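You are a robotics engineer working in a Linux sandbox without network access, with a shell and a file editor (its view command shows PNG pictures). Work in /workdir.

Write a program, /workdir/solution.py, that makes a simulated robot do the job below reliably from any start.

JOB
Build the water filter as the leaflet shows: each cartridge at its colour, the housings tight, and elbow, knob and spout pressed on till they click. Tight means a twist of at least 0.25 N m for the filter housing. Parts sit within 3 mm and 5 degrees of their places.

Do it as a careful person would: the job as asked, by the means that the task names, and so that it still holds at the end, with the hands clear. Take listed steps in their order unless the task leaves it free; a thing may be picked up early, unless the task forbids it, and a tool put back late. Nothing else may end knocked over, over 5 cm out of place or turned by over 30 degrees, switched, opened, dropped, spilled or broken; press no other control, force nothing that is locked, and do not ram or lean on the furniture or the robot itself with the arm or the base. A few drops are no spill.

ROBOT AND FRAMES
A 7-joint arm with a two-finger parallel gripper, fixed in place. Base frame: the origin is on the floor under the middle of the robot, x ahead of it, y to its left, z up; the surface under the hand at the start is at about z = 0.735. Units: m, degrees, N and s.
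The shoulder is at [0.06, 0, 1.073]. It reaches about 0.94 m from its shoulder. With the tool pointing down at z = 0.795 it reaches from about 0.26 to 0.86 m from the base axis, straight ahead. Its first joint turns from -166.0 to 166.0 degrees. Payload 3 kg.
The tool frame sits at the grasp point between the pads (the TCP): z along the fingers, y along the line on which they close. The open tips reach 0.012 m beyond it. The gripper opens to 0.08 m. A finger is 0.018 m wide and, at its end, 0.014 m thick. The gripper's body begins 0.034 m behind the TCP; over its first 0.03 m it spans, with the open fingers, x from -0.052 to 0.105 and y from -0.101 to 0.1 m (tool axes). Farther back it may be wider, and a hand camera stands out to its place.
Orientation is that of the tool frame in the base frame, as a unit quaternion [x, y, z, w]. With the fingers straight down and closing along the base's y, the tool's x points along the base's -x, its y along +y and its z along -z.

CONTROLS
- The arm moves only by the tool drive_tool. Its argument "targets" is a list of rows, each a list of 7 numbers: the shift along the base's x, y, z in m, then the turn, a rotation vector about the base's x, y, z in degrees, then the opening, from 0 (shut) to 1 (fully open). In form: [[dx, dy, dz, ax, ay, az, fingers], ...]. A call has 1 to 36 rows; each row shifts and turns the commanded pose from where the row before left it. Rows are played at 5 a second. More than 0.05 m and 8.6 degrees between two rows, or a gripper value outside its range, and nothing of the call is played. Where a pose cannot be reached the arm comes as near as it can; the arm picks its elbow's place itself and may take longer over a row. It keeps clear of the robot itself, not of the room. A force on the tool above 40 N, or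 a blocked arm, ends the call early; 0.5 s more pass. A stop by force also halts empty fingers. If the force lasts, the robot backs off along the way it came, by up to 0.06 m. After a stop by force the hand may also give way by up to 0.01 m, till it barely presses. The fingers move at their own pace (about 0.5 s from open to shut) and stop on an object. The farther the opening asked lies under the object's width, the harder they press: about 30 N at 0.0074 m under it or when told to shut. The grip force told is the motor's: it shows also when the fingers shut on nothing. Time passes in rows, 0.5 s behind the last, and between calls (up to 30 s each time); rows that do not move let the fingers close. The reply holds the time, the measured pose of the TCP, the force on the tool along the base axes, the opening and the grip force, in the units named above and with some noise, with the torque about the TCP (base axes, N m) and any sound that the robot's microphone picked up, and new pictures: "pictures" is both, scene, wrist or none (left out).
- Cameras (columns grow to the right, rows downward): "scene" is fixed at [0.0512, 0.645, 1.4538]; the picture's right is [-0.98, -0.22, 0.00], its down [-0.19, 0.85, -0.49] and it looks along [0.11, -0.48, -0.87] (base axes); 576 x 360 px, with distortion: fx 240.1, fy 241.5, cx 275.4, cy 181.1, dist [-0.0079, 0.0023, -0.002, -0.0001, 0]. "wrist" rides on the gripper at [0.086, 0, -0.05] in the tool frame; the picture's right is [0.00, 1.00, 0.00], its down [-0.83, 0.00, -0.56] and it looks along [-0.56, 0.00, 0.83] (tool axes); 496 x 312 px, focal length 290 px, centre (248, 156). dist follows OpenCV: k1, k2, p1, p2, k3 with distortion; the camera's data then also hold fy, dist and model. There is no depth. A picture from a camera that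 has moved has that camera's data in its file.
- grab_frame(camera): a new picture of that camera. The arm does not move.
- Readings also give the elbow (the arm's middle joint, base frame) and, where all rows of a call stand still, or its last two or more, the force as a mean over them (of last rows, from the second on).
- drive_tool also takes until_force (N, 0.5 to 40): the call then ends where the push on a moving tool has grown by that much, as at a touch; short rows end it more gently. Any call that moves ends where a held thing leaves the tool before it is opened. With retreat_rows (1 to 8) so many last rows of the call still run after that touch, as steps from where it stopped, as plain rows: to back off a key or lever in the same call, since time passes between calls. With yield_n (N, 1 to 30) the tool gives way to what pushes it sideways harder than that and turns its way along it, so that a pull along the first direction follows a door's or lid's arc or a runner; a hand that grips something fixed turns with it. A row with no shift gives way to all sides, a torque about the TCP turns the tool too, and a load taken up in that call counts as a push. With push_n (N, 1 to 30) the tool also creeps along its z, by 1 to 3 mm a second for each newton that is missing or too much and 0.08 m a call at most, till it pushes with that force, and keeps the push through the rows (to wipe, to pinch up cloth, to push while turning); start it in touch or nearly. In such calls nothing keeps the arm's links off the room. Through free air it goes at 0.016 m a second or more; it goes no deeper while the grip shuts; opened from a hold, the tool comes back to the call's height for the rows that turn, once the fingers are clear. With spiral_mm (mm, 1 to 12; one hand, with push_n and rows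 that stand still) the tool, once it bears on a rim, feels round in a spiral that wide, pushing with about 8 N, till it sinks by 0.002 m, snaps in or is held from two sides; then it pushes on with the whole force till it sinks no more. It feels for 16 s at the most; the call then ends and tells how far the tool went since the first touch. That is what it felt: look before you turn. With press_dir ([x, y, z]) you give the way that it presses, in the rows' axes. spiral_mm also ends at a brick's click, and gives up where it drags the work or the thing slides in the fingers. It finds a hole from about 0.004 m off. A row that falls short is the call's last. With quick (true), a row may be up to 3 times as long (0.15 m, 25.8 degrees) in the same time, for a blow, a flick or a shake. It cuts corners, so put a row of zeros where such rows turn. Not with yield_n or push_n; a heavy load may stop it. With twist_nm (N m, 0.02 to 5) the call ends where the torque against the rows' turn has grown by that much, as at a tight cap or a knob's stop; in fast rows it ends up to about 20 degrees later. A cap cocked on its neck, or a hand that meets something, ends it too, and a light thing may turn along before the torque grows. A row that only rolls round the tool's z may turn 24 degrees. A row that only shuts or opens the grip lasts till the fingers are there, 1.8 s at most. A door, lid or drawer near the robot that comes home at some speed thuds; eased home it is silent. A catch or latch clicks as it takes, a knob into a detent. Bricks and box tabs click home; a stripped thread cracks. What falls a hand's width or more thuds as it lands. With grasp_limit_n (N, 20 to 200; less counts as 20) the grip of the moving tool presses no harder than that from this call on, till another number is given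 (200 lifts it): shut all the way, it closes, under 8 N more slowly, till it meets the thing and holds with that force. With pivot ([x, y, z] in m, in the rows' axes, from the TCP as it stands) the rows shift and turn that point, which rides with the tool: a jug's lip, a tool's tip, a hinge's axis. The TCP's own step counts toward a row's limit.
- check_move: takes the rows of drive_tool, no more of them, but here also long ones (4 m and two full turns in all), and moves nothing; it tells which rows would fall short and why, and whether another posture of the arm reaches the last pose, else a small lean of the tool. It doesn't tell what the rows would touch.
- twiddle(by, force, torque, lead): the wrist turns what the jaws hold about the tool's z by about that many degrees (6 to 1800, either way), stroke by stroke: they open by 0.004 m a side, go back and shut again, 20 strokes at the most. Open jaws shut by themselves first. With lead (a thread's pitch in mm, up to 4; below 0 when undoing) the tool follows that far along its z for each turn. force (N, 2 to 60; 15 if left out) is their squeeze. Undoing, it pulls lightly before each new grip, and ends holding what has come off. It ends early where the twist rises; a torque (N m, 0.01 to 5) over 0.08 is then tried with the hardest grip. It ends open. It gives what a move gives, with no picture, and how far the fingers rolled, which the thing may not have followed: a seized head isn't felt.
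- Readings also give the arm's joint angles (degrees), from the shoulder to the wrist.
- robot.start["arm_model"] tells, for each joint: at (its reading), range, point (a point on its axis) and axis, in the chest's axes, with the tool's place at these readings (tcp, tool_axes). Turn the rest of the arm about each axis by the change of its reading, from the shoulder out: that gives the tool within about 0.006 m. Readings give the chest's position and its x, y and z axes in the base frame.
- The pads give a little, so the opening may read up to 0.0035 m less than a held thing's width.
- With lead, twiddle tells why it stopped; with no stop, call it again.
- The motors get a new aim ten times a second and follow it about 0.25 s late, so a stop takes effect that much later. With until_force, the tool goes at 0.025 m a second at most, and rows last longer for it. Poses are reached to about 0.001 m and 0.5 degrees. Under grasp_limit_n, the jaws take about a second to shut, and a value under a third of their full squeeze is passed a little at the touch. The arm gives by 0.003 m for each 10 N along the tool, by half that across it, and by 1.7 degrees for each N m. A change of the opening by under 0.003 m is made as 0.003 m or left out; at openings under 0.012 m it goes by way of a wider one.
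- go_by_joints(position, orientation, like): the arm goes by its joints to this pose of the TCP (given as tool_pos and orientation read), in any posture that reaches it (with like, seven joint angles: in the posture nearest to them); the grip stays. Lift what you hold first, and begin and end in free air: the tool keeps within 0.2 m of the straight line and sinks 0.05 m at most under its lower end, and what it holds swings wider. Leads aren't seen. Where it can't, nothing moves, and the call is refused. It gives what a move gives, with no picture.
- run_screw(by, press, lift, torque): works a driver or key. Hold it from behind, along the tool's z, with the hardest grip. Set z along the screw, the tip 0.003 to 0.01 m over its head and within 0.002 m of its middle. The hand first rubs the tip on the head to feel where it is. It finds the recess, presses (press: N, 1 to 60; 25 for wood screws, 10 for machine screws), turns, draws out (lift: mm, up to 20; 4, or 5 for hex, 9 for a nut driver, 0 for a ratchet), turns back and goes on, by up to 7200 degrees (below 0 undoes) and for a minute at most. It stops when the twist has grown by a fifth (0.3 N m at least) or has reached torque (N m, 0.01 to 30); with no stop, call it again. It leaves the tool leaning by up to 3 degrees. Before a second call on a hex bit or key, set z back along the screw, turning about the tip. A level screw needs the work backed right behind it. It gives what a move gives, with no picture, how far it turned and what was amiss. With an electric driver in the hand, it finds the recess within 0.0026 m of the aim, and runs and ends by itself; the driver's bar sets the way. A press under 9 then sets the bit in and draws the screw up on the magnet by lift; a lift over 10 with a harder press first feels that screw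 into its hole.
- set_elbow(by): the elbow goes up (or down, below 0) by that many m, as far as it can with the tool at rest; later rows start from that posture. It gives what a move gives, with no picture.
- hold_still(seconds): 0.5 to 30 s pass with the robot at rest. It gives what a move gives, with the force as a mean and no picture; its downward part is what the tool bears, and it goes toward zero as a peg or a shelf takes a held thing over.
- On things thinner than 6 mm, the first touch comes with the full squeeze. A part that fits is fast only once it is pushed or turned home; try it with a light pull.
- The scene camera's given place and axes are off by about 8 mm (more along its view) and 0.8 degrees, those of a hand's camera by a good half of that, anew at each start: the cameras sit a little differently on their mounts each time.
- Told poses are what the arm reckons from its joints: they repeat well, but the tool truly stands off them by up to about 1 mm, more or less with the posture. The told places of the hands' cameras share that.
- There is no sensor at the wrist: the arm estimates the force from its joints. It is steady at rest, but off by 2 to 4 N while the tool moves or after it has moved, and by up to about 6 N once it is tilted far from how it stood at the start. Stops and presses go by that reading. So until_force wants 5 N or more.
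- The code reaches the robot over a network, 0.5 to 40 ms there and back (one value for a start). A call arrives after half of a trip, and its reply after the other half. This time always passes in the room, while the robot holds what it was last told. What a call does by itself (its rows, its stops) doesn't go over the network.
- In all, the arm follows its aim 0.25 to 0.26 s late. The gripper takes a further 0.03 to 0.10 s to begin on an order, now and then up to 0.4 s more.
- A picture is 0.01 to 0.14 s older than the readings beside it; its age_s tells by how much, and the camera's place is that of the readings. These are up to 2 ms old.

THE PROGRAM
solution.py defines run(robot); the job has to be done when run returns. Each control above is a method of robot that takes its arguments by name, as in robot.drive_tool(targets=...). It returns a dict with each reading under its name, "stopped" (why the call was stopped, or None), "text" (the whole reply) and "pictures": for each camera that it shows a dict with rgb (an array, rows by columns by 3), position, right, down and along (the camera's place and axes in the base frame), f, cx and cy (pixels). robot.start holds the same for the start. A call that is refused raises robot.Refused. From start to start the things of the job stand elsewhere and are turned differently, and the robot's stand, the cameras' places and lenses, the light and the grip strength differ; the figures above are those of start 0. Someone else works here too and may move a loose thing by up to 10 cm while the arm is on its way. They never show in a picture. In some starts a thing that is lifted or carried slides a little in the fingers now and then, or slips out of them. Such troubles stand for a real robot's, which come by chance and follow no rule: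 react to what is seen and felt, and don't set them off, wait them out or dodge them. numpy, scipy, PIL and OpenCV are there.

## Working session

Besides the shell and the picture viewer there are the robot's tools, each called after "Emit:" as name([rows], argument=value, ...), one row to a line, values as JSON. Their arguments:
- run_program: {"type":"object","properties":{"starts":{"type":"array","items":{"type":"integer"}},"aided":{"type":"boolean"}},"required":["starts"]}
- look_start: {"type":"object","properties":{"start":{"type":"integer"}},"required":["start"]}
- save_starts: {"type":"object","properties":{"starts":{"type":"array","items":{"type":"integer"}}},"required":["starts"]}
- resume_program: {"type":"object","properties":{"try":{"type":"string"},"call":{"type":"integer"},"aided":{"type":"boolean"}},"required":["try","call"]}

Start 0 reads:
t: 0.0
tool_pos: [0.3944, 0.1533, 1.0351]
orientation: [0.0, 1.0, -0.001, 0.0]
contact_force: [0.0, 0.0, 0.0]
torque: [0.0, 0.0, 0.0]
gripper_width: 0.08
gripper_force: 0.1
joint angles: [23.1, -29.6, 1.5, 153.6, 0.8, 56.1, 23.9]
elbow: [-0.0188, -0.0311, 1.3879]
chest position: [-0.0001, 0.0001, 1.073]
chest axes: [[1.0, 0.0, 0.0], [0.0, 1.0, 0.0], [0.0, 0.0, 1.0]]
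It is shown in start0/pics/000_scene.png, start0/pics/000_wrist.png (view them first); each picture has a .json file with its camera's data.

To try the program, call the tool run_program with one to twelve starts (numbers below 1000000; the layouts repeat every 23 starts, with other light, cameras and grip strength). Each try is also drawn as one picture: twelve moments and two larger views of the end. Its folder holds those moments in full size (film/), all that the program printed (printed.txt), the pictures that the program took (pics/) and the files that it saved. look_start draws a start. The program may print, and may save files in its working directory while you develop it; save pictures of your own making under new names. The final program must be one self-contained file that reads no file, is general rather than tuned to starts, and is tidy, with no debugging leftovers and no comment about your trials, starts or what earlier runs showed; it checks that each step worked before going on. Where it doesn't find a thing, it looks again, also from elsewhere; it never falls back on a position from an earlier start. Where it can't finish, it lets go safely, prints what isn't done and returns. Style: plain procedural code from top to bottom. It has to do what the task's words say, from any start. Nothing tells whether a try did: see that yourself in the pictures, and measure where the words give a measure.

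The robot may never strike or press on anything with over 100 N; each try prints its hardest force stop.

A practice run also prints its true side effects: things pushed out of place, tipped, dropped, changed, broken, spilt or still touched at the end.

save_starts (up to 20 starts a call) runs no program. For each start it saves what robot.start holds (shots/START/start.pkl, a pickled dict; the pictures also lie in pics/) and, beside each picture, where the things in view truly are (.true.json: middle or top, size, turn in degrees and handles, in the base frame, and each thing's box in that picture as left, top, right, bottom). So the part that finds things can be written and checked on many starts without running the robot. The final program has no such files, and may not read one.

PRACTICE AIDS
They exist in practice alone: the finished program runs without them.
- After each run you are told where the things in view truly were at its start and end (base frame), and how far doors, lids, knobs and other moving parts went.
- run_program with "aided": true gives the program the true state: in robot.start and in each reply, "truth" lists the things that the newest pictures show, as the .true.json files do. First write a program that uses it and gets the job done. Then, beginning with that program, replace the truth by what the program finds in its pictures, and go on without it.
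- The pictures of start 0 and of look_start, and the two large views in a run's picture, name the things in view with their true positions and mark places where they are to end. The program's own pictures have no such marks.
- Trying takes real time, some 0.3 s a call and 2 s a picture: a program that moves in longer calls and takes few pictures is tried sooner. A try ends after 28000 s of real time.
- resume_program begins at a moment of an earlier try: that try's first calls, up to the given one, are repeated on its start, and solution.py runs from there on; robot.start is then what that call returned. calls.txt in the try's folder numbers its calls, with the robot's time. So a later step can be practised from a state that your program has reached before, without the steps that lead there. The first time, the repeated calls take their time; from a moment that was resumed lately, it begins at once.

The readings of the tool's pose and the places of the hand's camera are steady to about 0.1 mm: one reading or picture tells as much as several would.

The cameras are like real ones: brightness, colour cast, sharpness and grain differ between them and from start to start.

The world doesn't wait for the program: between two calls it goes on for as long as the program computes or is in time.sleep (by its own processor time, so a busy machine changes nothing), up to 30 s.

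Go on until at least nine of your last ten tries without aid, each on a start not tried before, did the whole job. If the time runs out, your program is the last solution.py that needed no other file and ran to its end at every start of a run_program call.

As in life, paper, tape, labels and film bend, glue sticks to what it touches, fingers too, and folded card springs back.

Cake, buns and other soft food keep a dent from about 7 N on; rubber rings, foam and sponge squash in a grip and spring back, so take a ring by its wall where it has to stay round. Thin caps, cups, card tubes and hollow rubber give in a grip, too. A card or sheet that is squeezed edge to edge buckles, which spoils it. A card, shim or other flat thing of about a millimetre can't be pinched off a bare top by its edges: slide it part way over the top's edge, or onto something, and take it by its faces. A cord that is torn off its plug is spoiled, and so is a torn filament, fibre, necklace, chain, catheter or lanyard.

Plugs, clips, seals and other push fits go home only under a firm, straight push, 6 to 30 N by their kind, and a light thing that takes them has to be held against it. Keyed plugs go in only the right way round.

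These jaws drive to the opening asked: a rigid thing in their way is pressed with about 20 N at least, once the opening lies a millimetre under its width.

```bash
cd /workdir; ls -laR . | head -50; cat start0/pics/*.json; nproc; free -g; python3 -c "import cv2, scipy, numpy, PIL; print(cv2.__version__, scipy.__version__, numpy.__version__, PIL.__version__)"
```

```text
.:
total 16
drwxr-xr-x  4 agent agent 4096 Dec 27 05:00 .
drwxr-xr-x 22 root  root  4096 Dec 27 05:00 ..
drwxr-xr-x  2 agent agent 4096 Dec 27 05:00 pics
drwxr-xr-x  3 agent agent 4096 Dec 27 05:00 start0

./pics:
total 8
drwxr-xr-x 2 agent agent 4096 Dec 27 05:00 .
drwxr-xr-x 4 agent agent 4096 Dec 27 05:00 ..

./start0:
total 12
drwxr-xr-x 3 agent agent 4096 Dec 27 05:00 .
drwxr-xr-x 4 agent agent 4096 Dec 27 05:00 ..
drwxr-xr-x 2 agent agent 4096 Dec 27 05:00 pics

./start0/pics:
total 560
drwxr-xr-x 2 agent agent   4096 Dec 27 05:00 .
drwxr-xr-x 3 agent agent   4096 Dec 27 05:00 ..
-rw-r--r-- 1 agent agent    277 Jan  1  1970 000_scene.json
-rw-r--r-- 1 agent agent 327301 Jan  1  1970 000_scene.png
-rw-r--r-- 1 agent agent    193 Jan  1  1970 000_wrist.json
-rw-r--r-- 1 agent agent 227570 Jan  1  1970 000_wrist.png
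{"position": [0.0512, 0.645, 1.4538], "right": [-0.9754, -0.2205, 0.0], "down": [-0.1921, 0.8497, -0.4909], "along": [0.1083, -0.4789, -0.8712], "f": 240.1, "cx": 275.4, "cy": 181.1, "fy": 241.5, "dist": [-0.0079, 0.0023, -0.002, -0.0001, 0], "model": "radial", "age_s": 0.118}{"position": [0.3085, 0.154, 1.0857], "right": [-0.0, 1.0, -0.0008], "down": [0.8266, 0.0005, 0.5628], "along": [0.5628, -0.0006, -0.8266], "f": 290.4, "cx": 248.0, "cy": 156.0, "age_s": 0.042}2
               total        used        free      shared  buff/cache   available
Mem:               3           0           3           0           0           3
Swap:              0           0           0
4.12.0 1.16.1 2.3.5 12.3.0
```

View /workdir/start0/pics/000_scene.png

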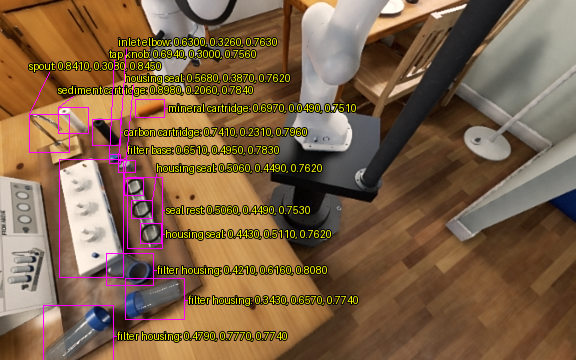

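View /workdir/start0/pics/000_wrist.png

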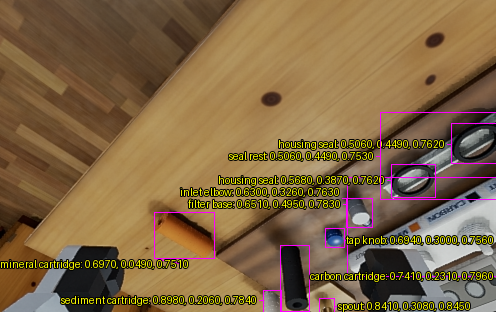

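Emit:
save_starts(starts=[0,1,2,3,4,5,6,7,8,9,10,11,12,13,14,15,16,17,18,19])

```text
shots/0: start.pkl, pics/000_scene.true.json, pics/000_wrist.true.json
shots/1: start.pkl, pics/000_scene.true.json, pics/000_wrist.true.json
shots/2: start.pkl, pics/000_scene.true.json, pics/000_wrist.true.json
shots/3: start.pkl, pics/000_scene.true.json, pics/000_wrist.true.json
shots/4: start.pkl, pics/000_scene.true.json, pics/000_wrist.true.json
shots/5: start.pkl, pics/000_scene.true.json, pics/000_wrist.true.json
shots/6: start.pkl, pics/000_scene.true.json, pics/000_wrist.true.json
shots/7: start.pkl, pics/000_scene.true.json, pics/000_wrist.true.json
shots/8: start.pkl, pics/000_scene.true.json, pics/000_wrist.true.json
shots/9: start.pkl, pics/000_scene.true.json, pics/000_wrist.true.json
shots/10: start.pkl, pics/000_scene.true.json, pics/000_wrist.true.json
shots/11: start.pkl, pics/000_scene.true.json, pics/000_wrist.true.json
shots/12: start.pkl, pics/000_scene.true.json, pics/000_wrist.true.json
shots/13: start.pkl, pics/000_scene.true.json, pics/000_wrist.true.json
shots/14: start.pkl, pics/000_scene.true.json, pics/000_wrist.true.json
shots/15: start.pkl, pics/000_scene.true.json, pics/000_wrist.true.json
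shots/16: start.pkl, pics/000_scene.true.json, pics/000_wrist.true.json
shots/17: start.pkl, pics/000_scene.true.json, pics/000_wrist.true.json
shots/18: start.pkl, pics/000_scene.true.json, pics/000_wrist.true.json
shots/19: start.pkl, pics/000_scene.true.json, pics/000_wrist.true.json
```

Emit:
look_start(start=1)

```text
t: 0.0
tool_pos: [0.0967, 0.4289, 1.0016]
orientation: [0.002, 1.0, -0.001, -0.001]
contact_force: [0.0, 0.0, 0.0]
torque: [0.0, 0.0, 0.0]
gripper_width: 0.0801
gripper_force: 0.1
joint angles: [73.2, -15.0, 11.9, 145.9, 4.1, 49.0, 82.2]
elbow: [0.043, 0.001, 1.399]
chest position: [0.0, 0.0001, 1.073]
chest axes: [[1.0, -0.0002, 0.0], [0.0002, 1.0, 0.0], [0.0, 0.0, 1.0]]
pictures: runs/002_start1/pics/000_scene.png, runs/002_start1/pics/000_wrist.png
```

```bash
cd /workdir; ls shots/0 shots/0/pics; cat shots/0/pics/000_scene.true.json; echo; python3 -c "
import pickle
d=pickle.load(open('shots/0/start.pkl','rb'))
for k,v in d.items():
    if k=='pictures':
        for c,p in v.items(): print(c,{a:(b if a!='rgb' else b.shape) for a,b in p.items()})
    else: print(k,':',v)
"
```

```text
shots/0:
pics
start.pkl

shots/0/pics:
000_scene.json
000_scene.png
000_scene.true.json
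000_wrist.json
000_wrist.png
000_wrist.true.json
{"time_s": 0.0, "things": [{"name": "filter base", "centre": [0.651, 0.495, 0.783], "size": [0.37, 0.1, 0.072], "yaw": -45.0, "tilt": 0, "foot_top_z": [0.747, 0.819], "box": [59, 159, 123, 277]}, {"name": "housing seal", "centre": [0.443, 0.511, 0.762], "size": [0.055, 0.055, 0.006], "yaw": -45.0, "tilt": 0, "foot_top_z": [0.759, 0.765], "box": [140, 223, 161, 243]}, {"name": "sediment cartridge", "centre": [0.898, 0.206, 0.784], "size": [0.033, 0.033, 0.098], "yaw": -104.0, "tilt": 0, "foot_top_z": [0.735, 0.833], "box": [58, 107, 88, 133]}, {"name": "housing seal", "centre": [0.506, 0.449, 0.762], "size": [0.055, 0.055, 0.006], "yaw": -45.0, "tilt": 0, "foot_top_z": [0.759, 0.765], "box": [131, 200, 152, 218]}, {"name": "carbon cartridge", "centre": [0.741, 0.231, 0.796], "size": [0.033, 0.033, 0.098], "yaw": 53.0, "tilt": 0, "foot_top_z": [0.747, 0.845], "box": [92, 119, 120, 145]}, {"name": "housing seal", "centre": [0.568, 0.387, 0.762], "size": [0.055, 0.055, 0.006], "yaw": -45.0, "tilt": 0, "foot_top_z": [0.759, 0.765], "box": [124, 178, 143, 195]}, {"name": "mineral cartridge", "centre": [0.697, 0.049, 0.751], "size": [0.033, 0.033, 0.098], "yaw": 136.0, "tilt": 90, "foot_top_z": [0.729, 0.774], "box": [135, 99, 164, 117]}, {"name": "filter housing", "centre": [0.479, 0.777, 0.774], "size": [0.055, 0.055, 0.122], "yaw": 58.0, "tilt": 91, "foot_top_z": [0.745, 0.802], "box": [43, 305, 113, 368]}, {"name": "filter housing", "centre": [0.421, 0.616, 0.808], "size": [0.055, 0.055, 0.122], "yaw": -45.0, "tilt": 0, "foot_top_z": [0.747, 0.869], "box": [106, 253, 153, 285]}, {"name": "filter housing", "centre": [0.343, 0.657, 0.774], "size": [0.055, 0.055, 0.122], "yaw": -146.0, "tilt": 91, "foot_top_z": [0.745, 0.802], "box":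 [125, 278, 184, 319]}, {"name": "spout", "centre": [0.841, 0.308, 0.845], "size": [0.025, 0.087, 0.171], "yaw": -85.0, "tilt": 3, "foot_top_z": [0.757, 0.933], "box": [29, 114, 69, 152]}, {"name": "tap knob", "centre": [0.694, 0.3, 0.756], "size": [0.027, 0.027, 0.019], "yaw": 148.0, "tilt": 0, "foot_top_z": [0.747, 0.766], "box": [109, 154, 120, 163]}, {"name": "inlet elbow", "centre": [0.63, 0.326, 0.763], "size": [0.037, 0.026, 0.032], "yaw": -135.0, "tilt": 0, "foot_top_z": [0.747, 0.779], "box": [118, 160, 135, 172]}, {"name": "seal rest", "centre": [0.506, 0.449, 0.753], "size": [0.25, 0.032, 0.012], "yaw": -45.0, "tilt": 0, "foot_top_z": [0.747, 0.759], "box": [127, 177, 162, 248]}]}
stopped : None
text : t: 0.0
tool_pos: [0.3944, 0.1533, 1.0351]
orientation: [0.0, 1.0, -0.001, 0.0]
contact_force: [0.0, 0.0, 0.0]
torque: [0.0, 0.0, 0.0]
gripper_width: 0.08
gripper_force: 0.1
joint angles: [23.1, -29.6, 1.5, 153.6, 0.8, 56.1, 23.9]
elbow: [-0.0188, -0.0311, 1.3879]
chest position: [-0.0001, 0.0001, 1.073]
chest axes: [[1.0, 0.0, 0.0], [0.0, 1.0, 0.0], [0.0, 0.0, 1.0]]
t : 0.0
tool_pos : [0.3944, 0.1533, 1.0351]
orientation : [0.0, 1.0, -0.001, 0.0]
contact_force : [0.0, 0.0, 0.0]
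torque : [0.0, 0.0, 0.0]
gripper_width : 0.08
gripper_force : 0.1
joint angles : [23.1, -29.6, 1.5, 153.6, 0.8, 56.1, 23.9]
elbow : [-0.0188, -0.0311, 1.3879]
chest position : [-0.0001, 0.0001, 1.073]
chest axes : [[1.0, 0.0, 0.0], [0.0, 1.0, 0.0], [0.0, 0.0, 1.0]]
scene {'position': array([0.0512, 0.645 , 1.4538]), 'right': array([-0.9754, -0.2205,  0.    ]), 'down': array([-0.1921,  0.8497, -0.4909]), 'along': array([ 0.1083, -0.4789, -0.8712]), 'f': 240.1, 'cx': 275.4, 'cy': 181.1, 'fy': 241.5, 'dist': array([-0.0079,  0.0023, -0.002 , -0.0001,  0.    ]), 'model': 'radial', 'age_s': 0.118, 'rgb': (360, 576, 3)}
wrist {'position': array([0.3085, 0.154 , 1.0857]), 'right': array([-0.e+00,  1.e+00, -8.e-04]), 'down': array([8.266e-01, 5.000e-04, 5.628e-01]), 'along': array([ 5.628e-01, -6.000e-04, -8.266e-01]), 'f': 290.4, 'cx': 248.0, 'cy': 156.0, 'age_s': 0.042, 'rgb': (312, 496, 3)}
arm_model : {'at': [23.1, -29.64, 1.5, 153.62, 0.84, 56.05, 23.89], 'range': [[-164.0, 164.0], [-99.0, 99.0], [-164.0, 164.0], [6.0, 174.0], [-164.0, 164.0], [-33.0, 179.0], [-209.0, 119.0]], 'point': [[0.06, 0.0, 0.0], [0.06, 0.0, 0.0], [-0.0838, -0.0613, 0.2746], [-0.0187, -0.0312, 0.3154], [0.314, 0.1177, 0.1692], [0.314, 0.1177, 0.1692], [0.3945, 0.1533, 0.0621]], 'axis': [[0.0, 0.0, 1.0], [-0.3923, 0.9199, 0.0], [-0.455, -0.194, 0.8691], [-0.4131, 0.9106, -0.013], [0.7581, 0.3359, -0.559], [-0.4057, 0.914, -0.0008], [-0.0003, -0.0011, -1.0]], 'slides': [False, False, False, False, False, False, False], 'tcp': [0.3944, 0.1532, -0.0379], 'tool_axes': [[-1.0, -0.0007, 0.0003], [-0.0007, 1.0, -0.0011], [-0.0003, -0.0011, -1.0]]}
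```

View /workdir/runs/002_start1/pics/000_scene.png

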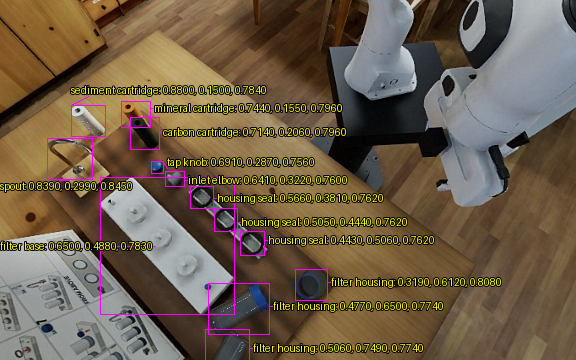

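```bash
cd /workdir; mkdir -p v; cat > mont.py <<'E'
import sys,cv2,numpy as np
def mont(files,cols,out,scale=1):
    ims=[cv2.imread(f) if isinstance(f,str) else f for f in files]
    h=max(i.shape[0] for i in ims); w=max(i.shape[1] for i in ims)
    rows=(len(ims)+cols-1)//cols
    M=np.zeros((rows*h,cols*w,3),np.uint8)
    for k,i in enumerate(ims):
        M[k//cols*h:k//cols*h+i.shape[0],k%cols*w:k%cols*w+i.shape[1]]=i
    if scale!=1: M=cv2.resize(M,None,fx=scale,fy=scale,interpolation=cv2.INTER_CUBIC if scale>1 else cv2.INTER_AREA)
    cv2.imwrite(out,M)
if __name__=='__main__':
    mont(sys.argv[4:],int(sys.argv[1]),sys.argv[3],float(sys.argv[2]))
E
python3 mont.py 3 1 v/a.png $(for i in 0 1 2 3 4 5 6 7 8; do echo shots/$i/pics/000_scene.png; done)
python3 mont.py 3 1 v/b.png $(for i in 9 10 11 12 13 14 15 16 17; do echo shots/$i/pics/000_scene.png; done)
python3 - <<'E'
import json,pickle
for s in range(20):
    T={}
    th=json.load(open(f'shots/{s}/pics/000_scene.true.json'))['things']
    d=pickle.load(open(f'shots/{s}/start.pkl','rb'))
    print('START',s,d['tool_pos'],d['chest position'],d['scene']['position'] if 'scene' in d else d['pictures']['scene']['position'], d['pictures']['scene']['f'],d['pictures']['wrist']['f'])
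    print('  '+' | '.join(f"{t['name'].replace('filter ','').replace(' cartridge','')} {t['centre'][0]:.3f},{t['centre'][1]:.3f},{t['centre'][2]:.3f} y{t['yaw']:.0f} t{t['tilt']}" for t in sorted(th,key=lambda t:t['name']) if t['name']!='housing seal'))
E
```

```text
START 0 [0.3944, 0.1533, 1.0351] [-0.0001, 0.0001, 1.073] [0.0512 0.645  1.4538] 240.1 290.4
  carbon 0.741,0.231,0.796 y53 t0 | base 0.651,0.495,0.783 y-45 t0 | housing 0.479,0.777,0.774 y58 t91 | housing 0.421,0.616,0.808 y-45 t0 | housing 0.343,0.657,0.774 y-146 t91 | inlet elbow 0.630,0.326,0.763 y-135 t0 | mineral 0.697,0.049,0.751 y136 t90 | seal rest 0.506,0.449,0.753 y-45 t0 | sediment 0.898,0.206,0.784 y-104 t0 | spout 0.841,0.308,0.845 y-85 t3 | tap knob 0.694,0.300,0.756 y148 t0
START 1 [0.0967, 0.4289, 1.0016] [0.0, 0.0001, 1.073] [0.3998 0.6459 1.4635] 288.4 290.4
  carbon 0.714,0.206,0.796 y-151 t0 | base 0.650,0.488,0.783 y-46 t0 | housing 0.506,0.749,0.774 y-124 t91 | housing 0.477,0.650,0.774 y25 t91 | housing 0.319,0.612,0.808 y-46 t0 | inlet elbow 0.641,0.322,0.760 y135 t90 | mineral 0.744,0.155,0.796 y4 t0 | sediment 0.880,0.150,0.784 y24 t0 | spout 0.839,0.299,0.845 y-86 t3 | tap knob 0.691,0.287,0.756 y172 t0
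START 2 [0.4557, 0.0866, 1.0319] [0.0001, 0.0002, 1.0731] [0.0567 0.4967 1.2956] 253.0 290.4
  carbon 0.730,0.205,0.796 y-114 t0 | base 0.651,0.495,0.783 y-45 t0 | housing 0.366,0.785,0.768 y135 t85 | housing 0.421,0.616,0.808 y-45 t0 | housing 0.321,0.566,0.774 y-28 t91 | inlet elbow 0.630,0.326,0.763 y-135 t0 | mineral 0.680,0.109,0.784 y-41 t0 | sediment 0.843,0.134,0.784 y-116 t0 | spout 0.841,0.308,0.845 y-85 t3 | tap knob 0.665,0.283,0.756 y-45 t0
START 3 [0.4808, 0.0655, 1.0442] [0.0001, 0.0001, 1.0729] [ 0.0582 -0.4967  1.4573] 301.9 290.4
  carbon 0.544,-0.366,0.796 y71 t0 | base 0.701,-0.117,0.783 y-91 t0 | housing 0.782,0.199,0.774 y145 t91 | housing 0.698,0.153,0.774 y169 t91 | housing 0.548,0.180,0.774 y-53 t91 | inlet elbow 0.564,-0.219,0.763 y179 t0 | mineral 0.535,-0.417,0.796 y94 t0 | seal rest 0.568,-0.044,0.753 y-91 t0 | sediment 0.634,-0.526,0.784 y36 t0 | spout 0.698,-0.384,0.845 y-131 t3 | tap knob 0.587,-0.269,0.756 y5 t0 | walnut pastry board 0.661,-0.116,0.741 y-91 t0
START 4 [0.3217, 0.4095, 1.0083] [0.0002, -0.0001, 1.0731] [0.3994 0.6454 1.4536] 299.4 290.4
  carbon 0.760,0.124,0.796 y52 t0 | base 0.686,0.389,0.783 y-45 t0 | housing 0.503,0.658,0.774 y14 t91 | housing 0.436,0.487,0.774 y150 t91 | housing 0.321,0.515,0.773 y-132 t90 | inlet elbow 0.665,0.220,0.763 y-135 t0 | mineral 0.848,0.046,0.796 y-167 t0 | seal rest 0.541,0.343,0.753 y-45 t0 | sediment 0.924,0.078,0.784 y-165 t0 | spout 0.876,0.202,0.845 y-85 t3 | tap knob 0.700,0.177,0.756 y-45 t0 | walnut pastry board 0.658,0.361,0.741 y-45 t0
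START 5 [0.4947, 0.0356, 1.0662] [-0.0001, -0.0002, 1.0731] [0.2222 0.6445 1.4542] 267.2 290.4
  carbon 0.681,0.108,0.796 y-115 t0 | base 0.651,0.424,0.783 y-45 t0 | housing 0.494,0.658,0.774 y100 t91 | housing 0.421,0.545,0.808 y-45 t0 | housing 0.280,0.517,0.773 y-112 t90 | inlet elbow 0.656,0.271,0.760 y54 t90 | mineral 0.824,0.044,0.784 y-85 t0 | sediment 0.853,0.126,0.796 y138 t0 | spout 0.841,0.237,0.845 y-85 t3 | tap knob 0.682,0.216,0.756 y148 t0
START 6 [0.476, -0.0907, 1.021] [0.0001, 0.0003, 1.073] [0.2243 0.6451 1.2947] 218.7 290.4
  carbon 0.689,0.176,0.796 y40 t0 | base 0.651,0.495,0.783 y-45 t0 | housing 0.518,0.746,0.774 y32 t91 | housing 0.421,0.616,0.808 y-45 t0 | housing 0.329,0.596,0.774 y4 t91 | inlet elbow 0.630,0.326,0.763 y-135 t0 | mineral 0.812,0.121,0.784 y23 t0 | sediment 0.893,0.187,0.784 y166 t0 | spout 0.841,0.308,0.845 y-85 t3 | tap knob 0.669,0.269,0.756 y156 t0
START 7 [0.4356, -0.0511, 1.1013] [-0.0, 0.0, 1.073] [0.0579 0.6484 1.2968] 209.7 290.4
  carbon 0.635,0.165,0.796 y-165 t0 | base 0.641,0.499,0.783 y-46 t0 | housing 0.486,0.703,0.774 y5 t91 | housing 0.378,0.572,0.774 y55 t91 | housing 0.279,0.613,0.773 y135 t92 | inlet elbow 0.594,0.290,0.763 y-135 t0 | mineral 0.803,0.088,0.784 y100 t0 | sediment 0.821,0.180,0.796 y-116 t0 | spout 0.806,0.273,0.845 y-85 t3 | tap knob 0.630,0.233,0.756 y-134 t0
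START 8 [0.3932, -0.2841, 1.0044] [0.0001, -0.0, 1.0731] [0.3972 0.4951 1.454 ] 272.9 290.4
  carbon 0.535,-0.417,0.796 y134 t0 | base 0.710,-0.160,0.783 y-90 t0 | housing 0.804,0.155,0.774 y137 t91 | housing 0.645,0.131,0.774 y36 t91 | housing 0.549,0.178,0.774 y-180 t91 | inlet elbow 0.576,-0.265,0.763 y180 t0 | mineral 0.487,-0.513,0.784 y41 t0 | seal rest 0.575,-0.090,0.753 y-90 t0 | sediment 0.593,-0.539,0.784 y160 t0 | spout 0.712,-0.427,0.845 y-130 t3 | tap knob 0.570,-0.320,0.756 y-90 t0 | walnut pastry board 0.670,-0.160,0.741 y-90 t0
START 9 [0.3899, 0.2183, 1.1013] [-0.0, 0.0001, 1.073] [0.399  0.4972 1.4529] 270.2 290.4
  carbon 0.575,0.089,0.752 y-45 t90 | base 0.642,0.416,0.783 y-44 t0 | housing 0.327,0.685,0.768 y139 t97 | housing 0.410,0.533,0.808 y-44 t0 | housing 0.325,0.570,0.774 y-118 t91 | inlet elbow 0.624,0.246,0.763 y-134 t0 | mineral 0.819,-0.032,0.751 y46 t90 | seal rest 0.498,0.367,0.753 y-44 t0 | sediment 0.893,0.038,0.752 y39 t90 | spout 0.835,0.232,0.845 y-84 t3 | tap knob 0.683,0.203,0.756 y8 t0
START 10 [0.4303, -0.0318, 1.1011] [-0.0001, -0.0002, 1.073] [0.056  0.4985 1.455 ] 269.4 290.4
  carbon 0.541,0.151,0.751 y135 t90 | base 0.573,0.482,0.783 y-44 t0 | housing 0.277,0.748,0.769 y135 t84 | housing 0.350,0.616,0.808 y-45 t0 | housing 0.236,0.644,0.774 y135 t93 | inlet elbow 0.564,0.329,0.760 y69 t90 | mineral 0.714,0.175,0.796 y26 t0 | sediment 0.862,0.162,0.751 y44 t90 | spout 0.770,0.308,0.845 y-85 t3 | tap knob 0.594,0.283,0.756 y-45 t0
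START 11 [0.3897, 0.1298, 1.0565] [0.0, 0.0001, 1.073] [0.2193 0.4972 1.4534] 236.4 290.4
  carbon 0.716,0.170,0.796 y-58 t0 | base 0.702,0.484,0.783 y-50 t0 | housing 0.456,0.580,0.808 y-45 t0 | housing 0.368,0.629,0.774 y135 t92 | inlet elbow 0.685,0.320,0.760 y141 t90 | mineral 0.762,0.034,0.784 y-75 t0 | seal rest 0.541,0.414,0.753 y-45 t0 | sediment 0.930,0.150,0.784 y44 t0 | spout 0.876,0.272,0.845 y-85 t3 | tap knob 0.700,0.247,0.756 y-45 t0
START 12 [0.4678, 0.1741, 1.0032] [-0.0002, -0.0, 1.0731] [0.4005 0.6458 1.4533] 289.7 290.4
  carbon 0.706,0.185,0.796 y77 t0 | base 0.615,0.459,0.783 y-45 t0 | housing 0.412,0.708,0.774 y111 t91 | housing 0.373,0.615,0.774 y-73 t91 | housing 0.261,0.586,0.774 y-120 t91 | inlet elbow 0.594,0.290,0.763 y-135 t0 | mineral 0.827,0.111,0.784 y-24 t0 | seal rest 0.470,0.414,0.753 y-45 t0 | sediment 0.792,0.184,0.796 y-45 t0 | spout 0.806,0.272,0.845 y-85 t3 | tap knob 0.666,0.235,0.756 y98 t0 | walnut pastry board 0.587,0.431,0.741 y-45 t0
START 13 [0.1455, 0.4646, 1.0751] [-0.0001, 0.0002, 1.073] [0.0553 0.6465 1.2946] 311.7 290.4
  carbon 0.737,0.156,0.796 y-83 t0 | base 0.686,0.460,0.783 y-45 t0 | housing 0.514,0.699,0.774 y146 t91 | housing 0.483,0.591,0.774 y-156 t91 | housing 0.354,0.529,0.774 y-57 t91 | inlet elbow 0.665,0.290,0.763 y-135 t0 | mineral 0.856,0.023,0.752 y-142 t90 | sediment 0.891,0.062,0.751 y22 t90 | spout 0.876,0.273,0.845 y-85 t3 | tap knob 0.700,0.247,0.756 y-45 t0
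START 14 [0.507, 0.2024, 1.0917] [0.0, 0.0, 1.0731] [0.3996 0.4962 1.2931] 204.3 290.4
  carbon 0.810,0.098,0.796 y-59 t0 | base 0.728,0.342,0.783 y-45 t0 | housing 0.458,0.620,0.769 y135 t98 | housing 0.498,0.462,0.808 y-45 t0 | housing 0.421,0.514,0.773 y135 t92 | inlet elbow 0.707,0.172,0.763 y-135 t0 | mineral 0.858,-0.022,0.796 y-125 t0 | seal rest 0.583,0.295,0.753 y-45 t0 | sediment 0.956,-0.004,0.784 y-108 t0 | spout 0.919,0.155,0.845 y-85 t3 | tap knob 0.742,0.130,0.756 y-45 t0 | walnut pastry board 0.700,0.313,0.741 y-45 t0
START 15 [0.3754, 0.4151, 1.0074] [-0.0001, 0.0001, 1.0732] [0.3987 0.6463 1.4532] 297.5 290.4
  carbon 0.663,0.162,0.784 y-67 t0 | base 0.651,0.495,0.783 y-45 t0 | housing 0.434,0.762,0.774 y44 t91 | housing 0.460,0.644,0.774 y-143 t91 | housing 0.340,0.589,0.774 y11 t91 | inlet elbow 0.655,0.356,0.760 y-23 t90 | mineral 0.771,0.182,0.796 y149 t0 | seal rest 0.506,0.449,0.753 y-45 t0 | sediment 0.827,0.219,0.796 y-45 t0 | spout 0.841,0.308,0.845 y-85 t3 | tap knob 0.671,0.265,0.756 y-120 t0 | walnut pastry board 0.622,0.467,0.741 y-45 t0
START 16 [0.4295, 0.2437, 1.0074] [-0.0, -0.0, 1.073] [0.4005 0.4964 1.2931] 221.1 290.4
  carbon 0.699,0.128,0.784 y31 t0 | base 0.686,0.459,0.783 y-45 t0 | housing 0.523,0.673,0.774 y91 t91 | housing 0.456,0.580,0.808 y-45 t0 | housing 0.340,0.540,0.773 y-123 t90 | inlet elbow 0.693,0.316,0.760 y76 t90 | mineral 0.808,0.030,0.784 y141 t0 | seal rest 0.541,0.414,0.753 y-45 t0 | sediment 0.929,0.111,0.751 y44 t90 | spout 0.876,0.272,0.845 y-85 t3 | tap knob 0.700,0.247,0.756 y-45 t0 | walnut pastry board 0.658,0.431,0.741 y-45 t0
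START 17 [0.3959, 0.1091, 1.0935] [0.0002, -0.0001, 1.0729] [0.058  0.6499 1.4561] 228.6 290.4
  carbon 0.727,0.277,0.796 y-16 t0 | base 0.615,0.530,0.783 y-45 t0 | housing 0.442,0.786,0.774 y-120 t91 | housing 0.385,0.651,0.808 y-45 t0 | housing 0.310,0.596,0.774 y-134 t91 | inlet elbow 0.594,0.361,0.763 y-135 t0 | mineral 0.752,0.113,0.784 y-13 t0 | sediment 0.870,0.209,0.784 y143 t0 | spout 0.806,0.343,0.845 y-85 t3 | tap knob 0.660,0.326,0.756 y72 t0
START 18 [0.4211, 0.1692, 0.9997] [-0.0001, 0.0003, 1.073] [0.2239 0.4984 1.2938] 237.5 290.4
  carbon 0.611,0.141,0.784 y-61 t0 | base 0.629,0.465,0.783 y121 t0 | housing 0.300,0.734,0.762 y-115 t91 | housing 0.385,0.580,0.808 y-45 t0 | housing 0.297,0.539,0.774 y15 t91 | inlet elbow 0.603,0.301,0.760 y50 t90 | mineral 0.716,0.035,0.784 y93 t0 | seal rest 0.470,0.414,0.753 y-45 t0 | sediment 0.784,0.159,0.796 y12 t0 | spout 0.806,0.272,0.845 y-85 t3 | tap knob 0.629,0.247,0.756 y-45 t0 | walnut pastry board 0.587,0.431,0.741 y-45 t0
START 19 [0.3563, 0.2987, 1.1039] [-0.0003, 0.0001, 1.0732] [0.4047 0.6481 1.4538] 205.5 290.4
  carbon 0.829,0.177,0.796 y115 t0 | base 0.721,0.424,0.783 y-45 t0 | housing 0.451,0.728,0.768 y135 t97 | housing 0.520,0.553,0.774 y20 t91 | housing 0.382,0.495,0.774 y-135 t92 | inlet elbow 0.701,0.255,0.763 y-135 t0 | mineral 0.815,-0.049,0.752 y-44 t90 | seal rest 0.576,0.378,0.753 y-45 t0 | sediment 0.955,0.115,0.784 y109 t0 | spout 0.912,0.237,0.845 y-85 t3 | tap knob 0.735,0.212,0.756 y-45 t0
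```

View /workdir/v/a.png

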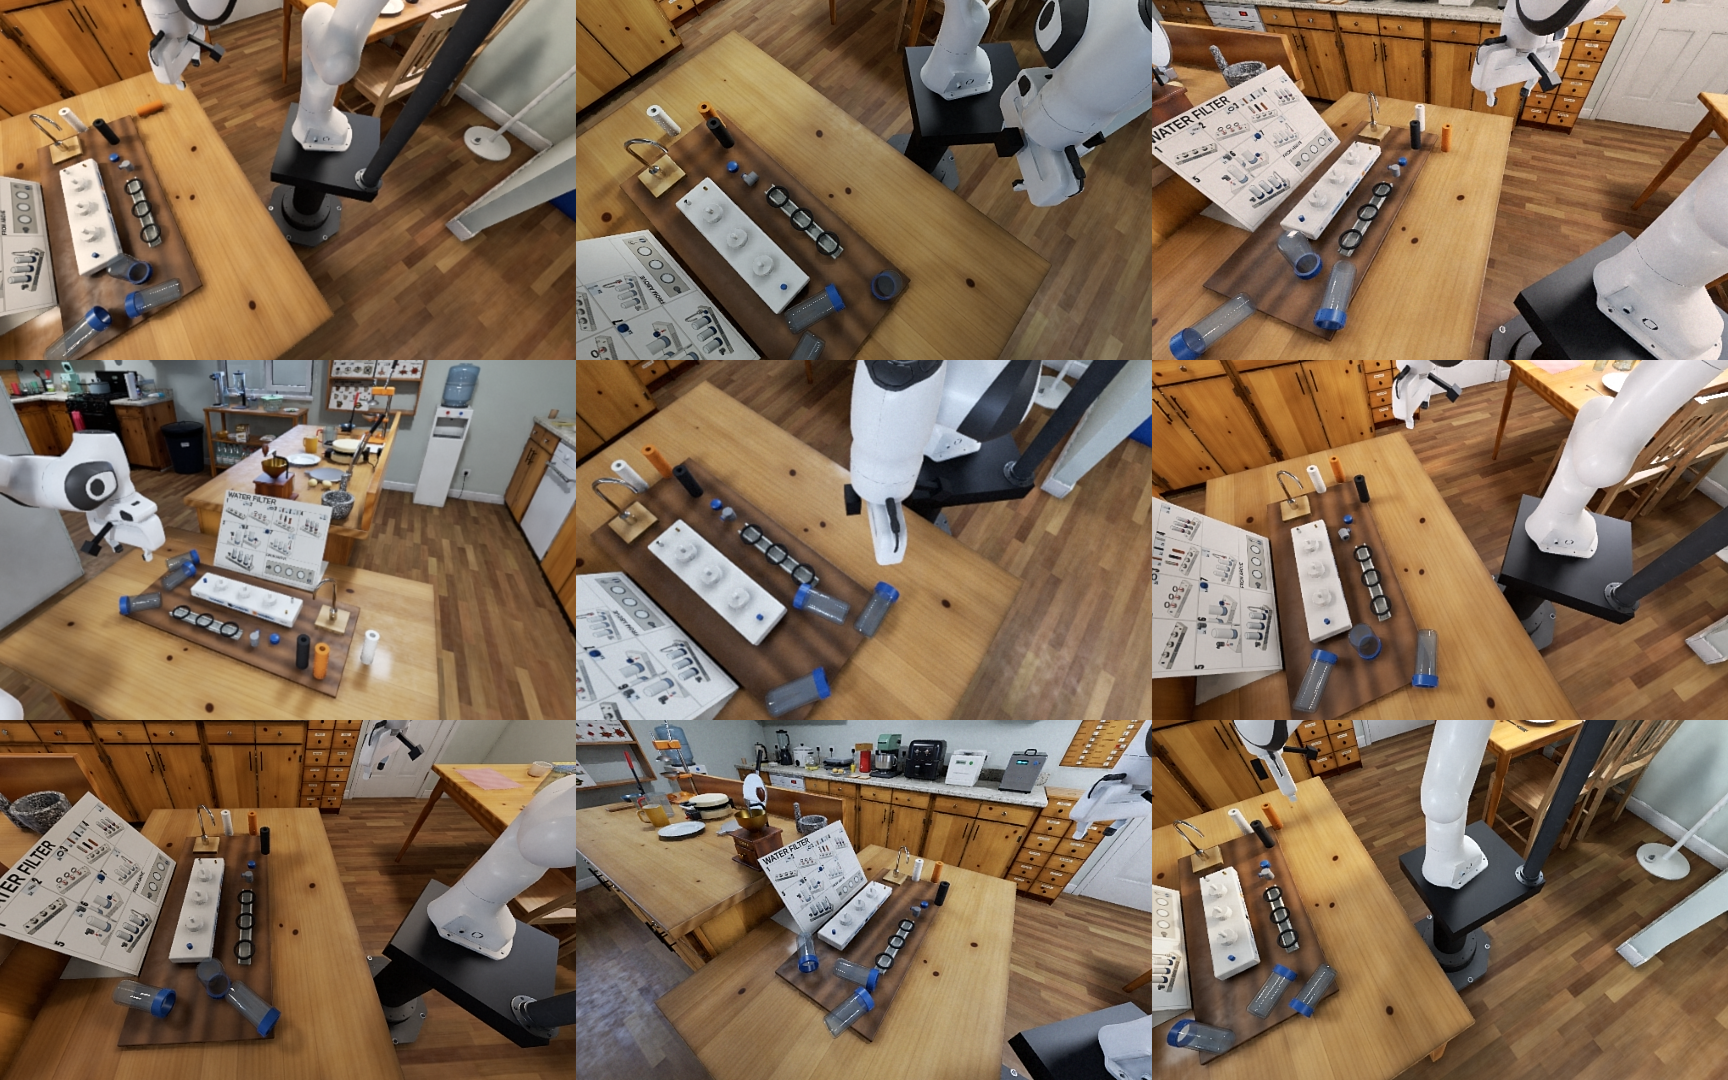

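View /workdir/v/b.png

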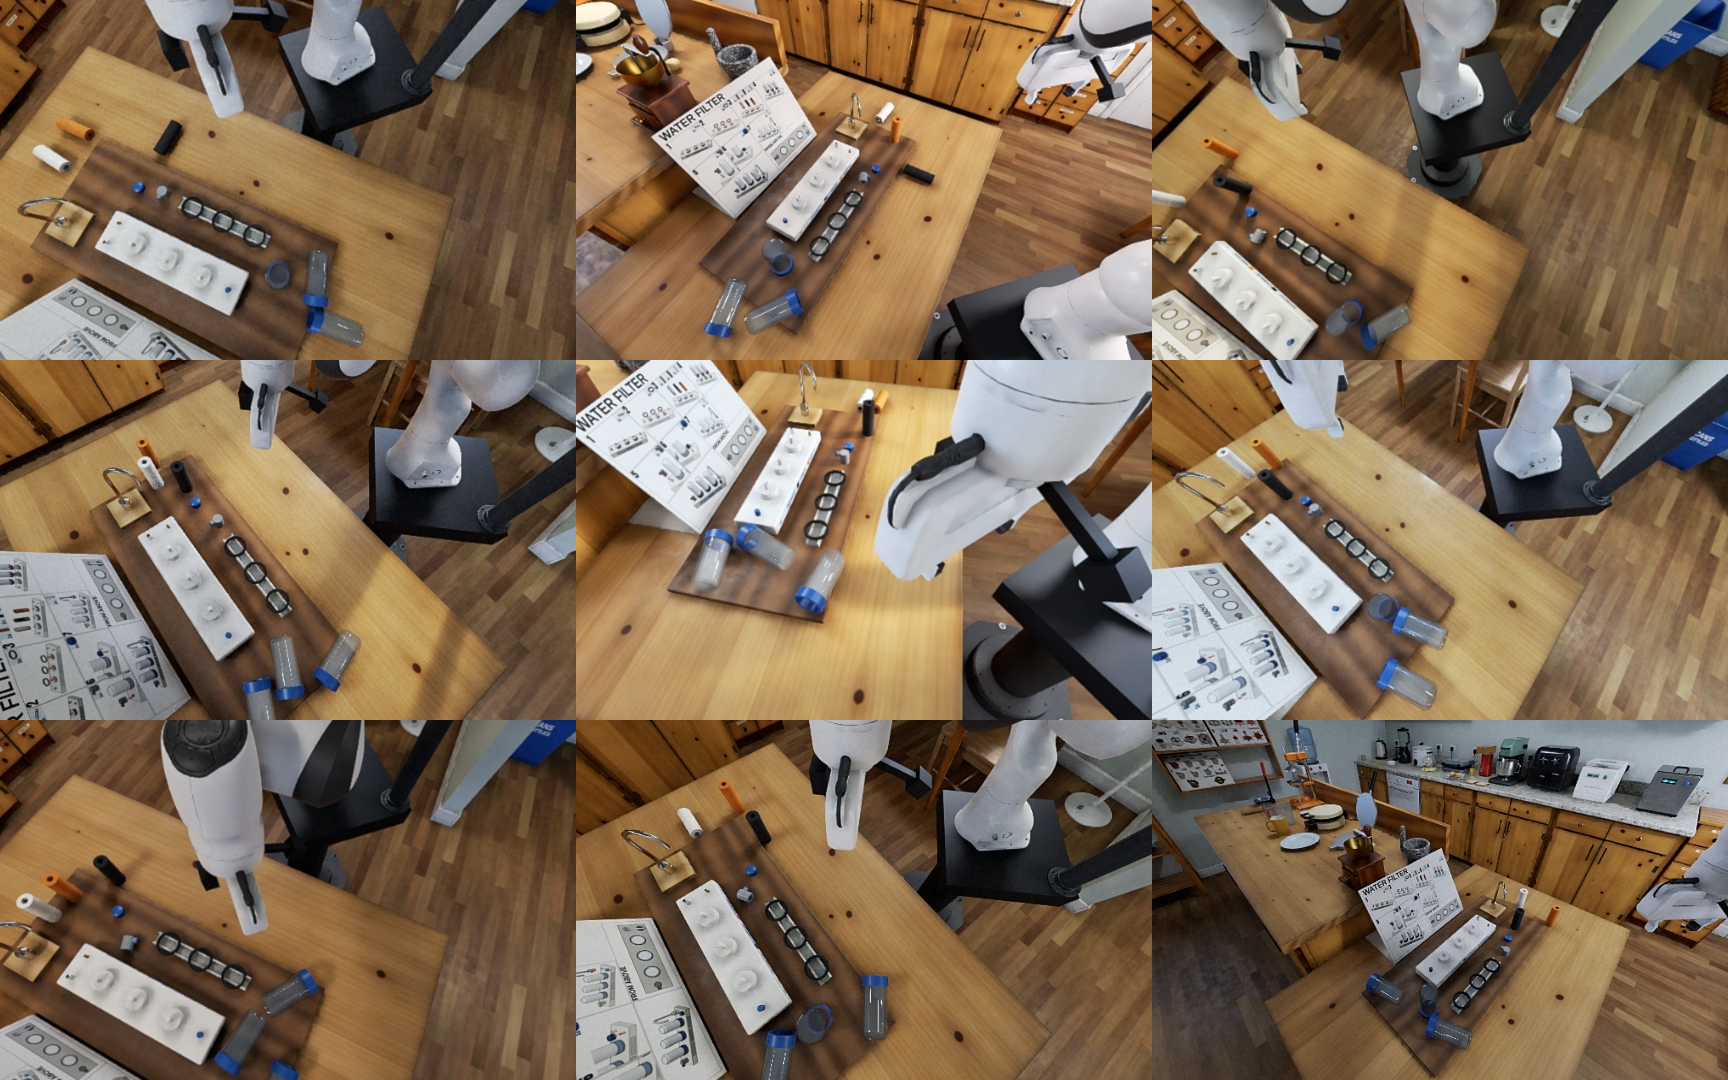

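```bash
cd /workdir; cat > lib0.py <<'E'
import numpy as np, cv2, time
from scipy.spatial.transform import Rotation as Rot

def pose(r):
    return np.array(r['tool_pos'],float), Rot.from_quat(r['orientation']).as_matrix()
def Rz(d): return Rot.from_euler('z',d,degrees=True).as_matrix()
def Ry(d): return Rot.from_euler('y',d,degrees=True).as_matrix()
def Rx(d): return Rot.from_euler('x',d,degrees=True).as_matrix()
DOWN=np.diag([-1.,1,-1])
class S: pass
def init(robot):
    S.robot=robot; S.r=robot.start; S.p,S.R=pose(S.r); S.g=min(1,S.r['gripper_width']/0.08)
def rows_to(p,R,g=None,step=0.045,ang=8.0):
    g=S.g if g is None else g
    d=np.array(p)-S.p; rv=Rot.from_matrix(R@S.R.T).as_rotvec(degrees=True)
    n=int(max(1,np.ceil(np.linalg.norm(d)/step),np.ceil(np.linalg.norm(rv)/ang)))
    return [list(d/n)+list(rv/n)+[g] for _ in range(n)]
def move(p,R=None,g=None,step=0.045,ang=8.0,**kw):
    R=S.R if R is None else R
    rows=rows_to(p,R,g,step,ang)
    for i in range(0,len(rows),36):
        S.r=S.robot.drive_tool(targets=rows[i:i+36],**kw)
        if S.r['stopped']: print('STOP',S.r['stopped']); break
    if g is not None: S.g=g
    if S.r['stopped']: S.p,S.R=pose(S.r)
    else: S.p=np.array(p,float); S.R=R
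    return S.r
CAMP=np.array([0.086,0,-0.05]); CAMA=np.array([-0.5628,0,0.8266])
def look(target,dist,yaw,pitch):
    """camera looks at target from dist; pitch = angle below horizontal"""
    R=Rz(yaw)@Ry(pitch-55.75)@DOWN
    c=np.array(target)-dist*(R@CAMA)
    move(c-R@CAMP,R)
    print(S.r['text'])
    return S.robot.grab_frame(camera='wrist')
E
cat lib0.py > solution.py; cat >> solution.py <<'E'
def run(robot):
    init(robot)
    move([0.55,-0.1,1.1],DOWN)
    r=look([0.93,-0.117,0.88],0.42,0,35)
    print(r.keys(), r['text'])
    look([0.93,-0.02,0.93],0.24,0,35)
    look([0.93,-0.21,0.93],0.24,0,35)
    look([0.87,-0.21,0.84],0.24,0,45)
    look([0.87,-0.02,0.84],0.24,0,45)
    look([0.70,-0.117,0.79],0.30,0,50)
    look([0.70,-0.117,0.79],0.30,0,85)
    look([0.70,-0.04,0.79],0.17,0,45)
    look([0.70,-0.22,0.79],0.17,0,45)
    look([0.57,-0.24,0.76],0.17,0,50)
    look([0.57,-0.04,0.76],0.17,0,50)
    move([0.55,-0.1,1.1],DOWN)
    move([0.55,-0.35,1.1],DOWN)
    look([0.70,-0.384,0.85],0.25,0,40)
    look([0.54,-0.39,0.82],0.2,0,55)
    move([0.55,-0.35,1.1],DOWN)
    move([0.55,0.1,1.1],DOWN)
    look([0.548,0.18,0.77],0.2,0,55)
    look([0.70,0.16,0.77],0.22,0,55)
E
```

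```text
(no output)
```

Emit:
save_starts(starts=[20,21,22,23,24,25,26,27,28,29,30,31,32,33,34,35,36,37,38,39])

```text
shots/20: start.pkl, pics/000_scene.true.json, pics/000_wrist.true.json
shots/21: start.pkl, pics/000_scene.true.json, pics/000_wrist.true.json
shots/22: start.pkl, pics/000_scene.true.json, pics/000_wrist.true.json
shots/23: start.pkl, pics/000_scene.true.json, pics/000_wrist.true.json
shots/24: start.pkl, pics/000_scene.true.json, pics/000_wrist.true.json
shots/25: start.pkl, pics/000_scene.true.json, pics/000_wrist.true.json
shots/26: start.pkl, pics/000_scene.true.json, pics/000_wrist.true.json
shots/27: start.pkl, pics/000_scene.true.json, pics/000_wrist.true.json
shots/28: start.pkl, pics/000_scene.true.json, pics/000_wrist.true.json
shots/29: start.pkl, pics/000_scene.true.json, pics/000_wrist.true.json
shots/30: start.pkl, pics/000_scene.true.json, pics/000_wrist.true.json
shots/31: start.pkl, pics/000_scene.true.json, pics/000_wrist.true.json
shots/32: start.pkl, pics/000_scene.true.json, pics/000_wrist.true.json
shots/33: start.pkl, pics/000_scene.true.json, pics/000_wrist.true.json
shots/34: start.pkl, pics/000_scene.true.json, pics/000_wrist.true.json
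shots/35: start.pkl, pics/000_scene.true.json, pics/000_wrist.true.json
shots/36: start.pkl, pics/000_scene.true.json, pics/000_wrist.true.json
shots/37: start.pkl, pics/000_scene.true.json, pics/000_wrist.true.json
shots/38: start.pkl, pics/000_scene.true.json, pics/000_wrist.true.json
shots/39: start.pkl, pics/000_scene.true.json, pics/000_wrist.true.json
```

Emit:
run_program(starts=[3], aided=true)

```text
start 3: the program ran to its end; ended at 33 s after 35 calls; force stops 0; side effects: none; picture: runs/004_start3/film.png
truly, at the start (base frame, m): filter base middle [0.701, -0.117, 0.783], turned -91.0 degrees; housing seal middle [0.57, 0.044, 0.762], turned -91.0 degrees; sediment cartridge middle [0.634, -0.526, 0.784], turned 36.0 degrees; housing seal middle [0.568, -0.044, 0.762], turned -91.0 degrees; carbon cartridge middle [0.544, -0.366, 0.796], turned 71.0 degrees; housing seal middle [0.566, -0.132, 0.762], turned -91.0 degrees; mineral cartridge middle [0.535, -0.417, 0.796], turned 94.0 degrees; filter housing middle [0.782, 0.199, 0.774], turned 145.0 degrees; filter housing middle [0.698, 0.153, 0.774], turned 169.0 degrees; filter housing middle [0.548, 0.18, 0.774], turned -53.0 degrees; spout middle [0.698, -0.384, 0.845], turned -131.0 degrees; tap knob middle [0.587, -0.269, 0.756], turned 5.0 degrees; inlet elbow middle [0.564, -0.219, 0.763], turned 179.0 degrees; seal rest middle [0.568, -0.044, 0.753], turned -91.0 degrees; walnut pastry board middle [0.661, -0.116, 0.741], turned -91.0 degrees
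truly, at the end (base frame, m): filter base middle [0.701, -0.117, 0.783], turned -91.0 degrees; housing seal middle [0.57, 0.044, 0.762], turned -91.0 degrees; sediment cartridge middle [0.634, -0.526, 0.784], turned 36.0 degrees; housing seal middle [0.568, -0.044, 0.762], turned -91.0 degrees; carbon cartridge middle [0.544, -0.366, 0.796], turned 71.0 degrees; housing seal middle [0.566, -0.132, 0.762], turned -91.0 degrees; mineral cartridge middle [0.535, -0.417, 0.796], turned 94.0 degrees; filter housing middle [0.782, 0.199, 0.774], turned 145.0 degrees; filter housing middle [0.698, 0.153, 0.774], turned 169.0 degrees; filter housing middle [0.548, 0.18, 0.774], turned -53.0 degrees; spout middle [0.698, -0.384, 0.845], turned -131.0 degrees; tap knob middle [0.587, -0.269, 0.756], turned 5.0 degrees; inlet elbow middle [0.564, -0.219, 0.763], turned 179.0 degrees; seal rest middle [0.568, -0.044, 0.753], turned -91.0 degrees; walnut pastry board middle [0.661, -0.116, 0.741], turned -91.0 degrees; leaflet middle [0.94, -0.11, 0.868], turned -90.0 degrees
truly, parts that move: mill crank turns from 0 (shut) to 360 (open) degrees: 0 at the start, 0 to 0 on the way, 0 at the end
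ripper_width: 0.08
gripper_force: 0.0
joint angles: [-15.9, 19.4, -9.5, 131.8, 14.1, 24.2, -37.3]
elbow: [0.2311, -0.0631, 1.3442]
joints allow a turn about the tool's z of: [190.0, -220.0]
chest position: [0.0, 0.0001, 1.0729]
chest axes: [[1.0, 0.0, 0.0001], [0.0, 1.0, 0.0], [-0.0001, 0.0, 1.0]]
t: 20.0
tool_pos: [0.5505, -0.0396, 0.8502]
orientation: [0.002, 0.999, -0.001, 0.051]
contact_force: [-0.5, 0.0, -0.2]
torque: [0.02, -0.12, -0.11]
gripper_width: 0.08
gripper_force: 0.1
joint angles: [3.9, 12.9, -7.7, 142.9, 6.1, 18.6, -9.1]
elbow: [0.2109, -0.0011, 1.363]
joints allow a turn about the tool's z of: [170.0, -250.0]
chest position: [0.0001, 0.0001, 1.0729]
chest axes: [[1.0, 0.0, 0.0], [0.0, 1.0, 0.0], [0.0, 0.0, 1.0]]
t: 24.6
tool_pos: [0.6038, -0.385, 0.9876]
orientation: [-0.001, 0.991, 0.0, 0.136]
contact_force: [-0.6, -1.0, 0.0]
torque: [0.03, 0.01, 0.02]
gripper_width: 0.08
gripper_force: 0.1
joint angles: [-15.9, 21.2, -22.5, 107.8, 25.9, 42.5, -54.0]
elbow: [0.23, -0.0811, 1.3402]
joints allow a turn about the tool's z of: [190.0, -160.0]
chest position: [0.0, 0.0002, 1.0729]
chest axes: [[1.0, 0.0, 0.0001], [0.0, 1.0, -0.0001], [-0.0001, 0.0001, 1.0]]
t: 25.8
tool_pos: [0.5117, -0.3897, 0.9356]
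orientation: [-0.001, 1.0, -0.001, 0.007]
contact_force: [-0.5, 0.7, 0.5]
torque: [-0.1, -0.06, 0.0]
gripper_width: 0.08
gripper_force: 0.0
joint angles: [-14.2, 19.6, -27.9, 116.5, 13.2, 46.1, -49.9]
elbow: [0.2199, -0.08, 1.3458]
joints allow a turn about the tool's z of: [190.0, -170.0]
chest position: [0.0001, 0.0001, 1.0729]
chest axes: [[1.0, 0.0, 0.0], [0.0, 1.0, 0.0], [0.0, 0.0, 1.0]]
t: 31.5
tool_pos: [0.5191, 0.1795, 0.8855]
orientation: [0.001, 1.0, -0.001, 0.005]
contact_force: [-2.9, 1.6, -0.1]
torque: [-0.07, -0.39, -0.08]
gripper_width: 0.08
gripper_force: 0.1
joint angles: [16.7, 8.6, 4.6, 139.3, -1.9, 31.6, 22.9]
elbow: [0.181, 0.0429, 1.3731]
joints allow a turn about the tool's z of: [100.0, -240.0]
chest position: [0.0001, 0.0001, 1.0729]
chest axes: [[1.0, 0.0, 0.0], [0.0, 1.0, 0.0], [0.0, 0.0, 1.0]]
t: 32.9
tool_pos: [0.6597, 0.1597, 0.9029]
orientation: [0.001, 1.0, 0.0, 0.004]
contact_force: [-1.1, -0.9, -0.3]
torque: [0.03, -0.22, -0.09]
gripper_width: 0.08
gripper_force: 0.0
joint angles: [15.2, 24.1, -0.3, 111.8, 0.0, 43.6, 15.0]
elbow: [0.2568, 0.053, 1.328]
joints allow a turn about the tool's z of: [140.0, -260.0]
chest position: [0.0001, 0.0001, 1.0729]
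chest axes: [[1.0, 0.0, 0.0], [0.0, 1.0, 0.0], [0.0, 0.0, 1.0]]
```

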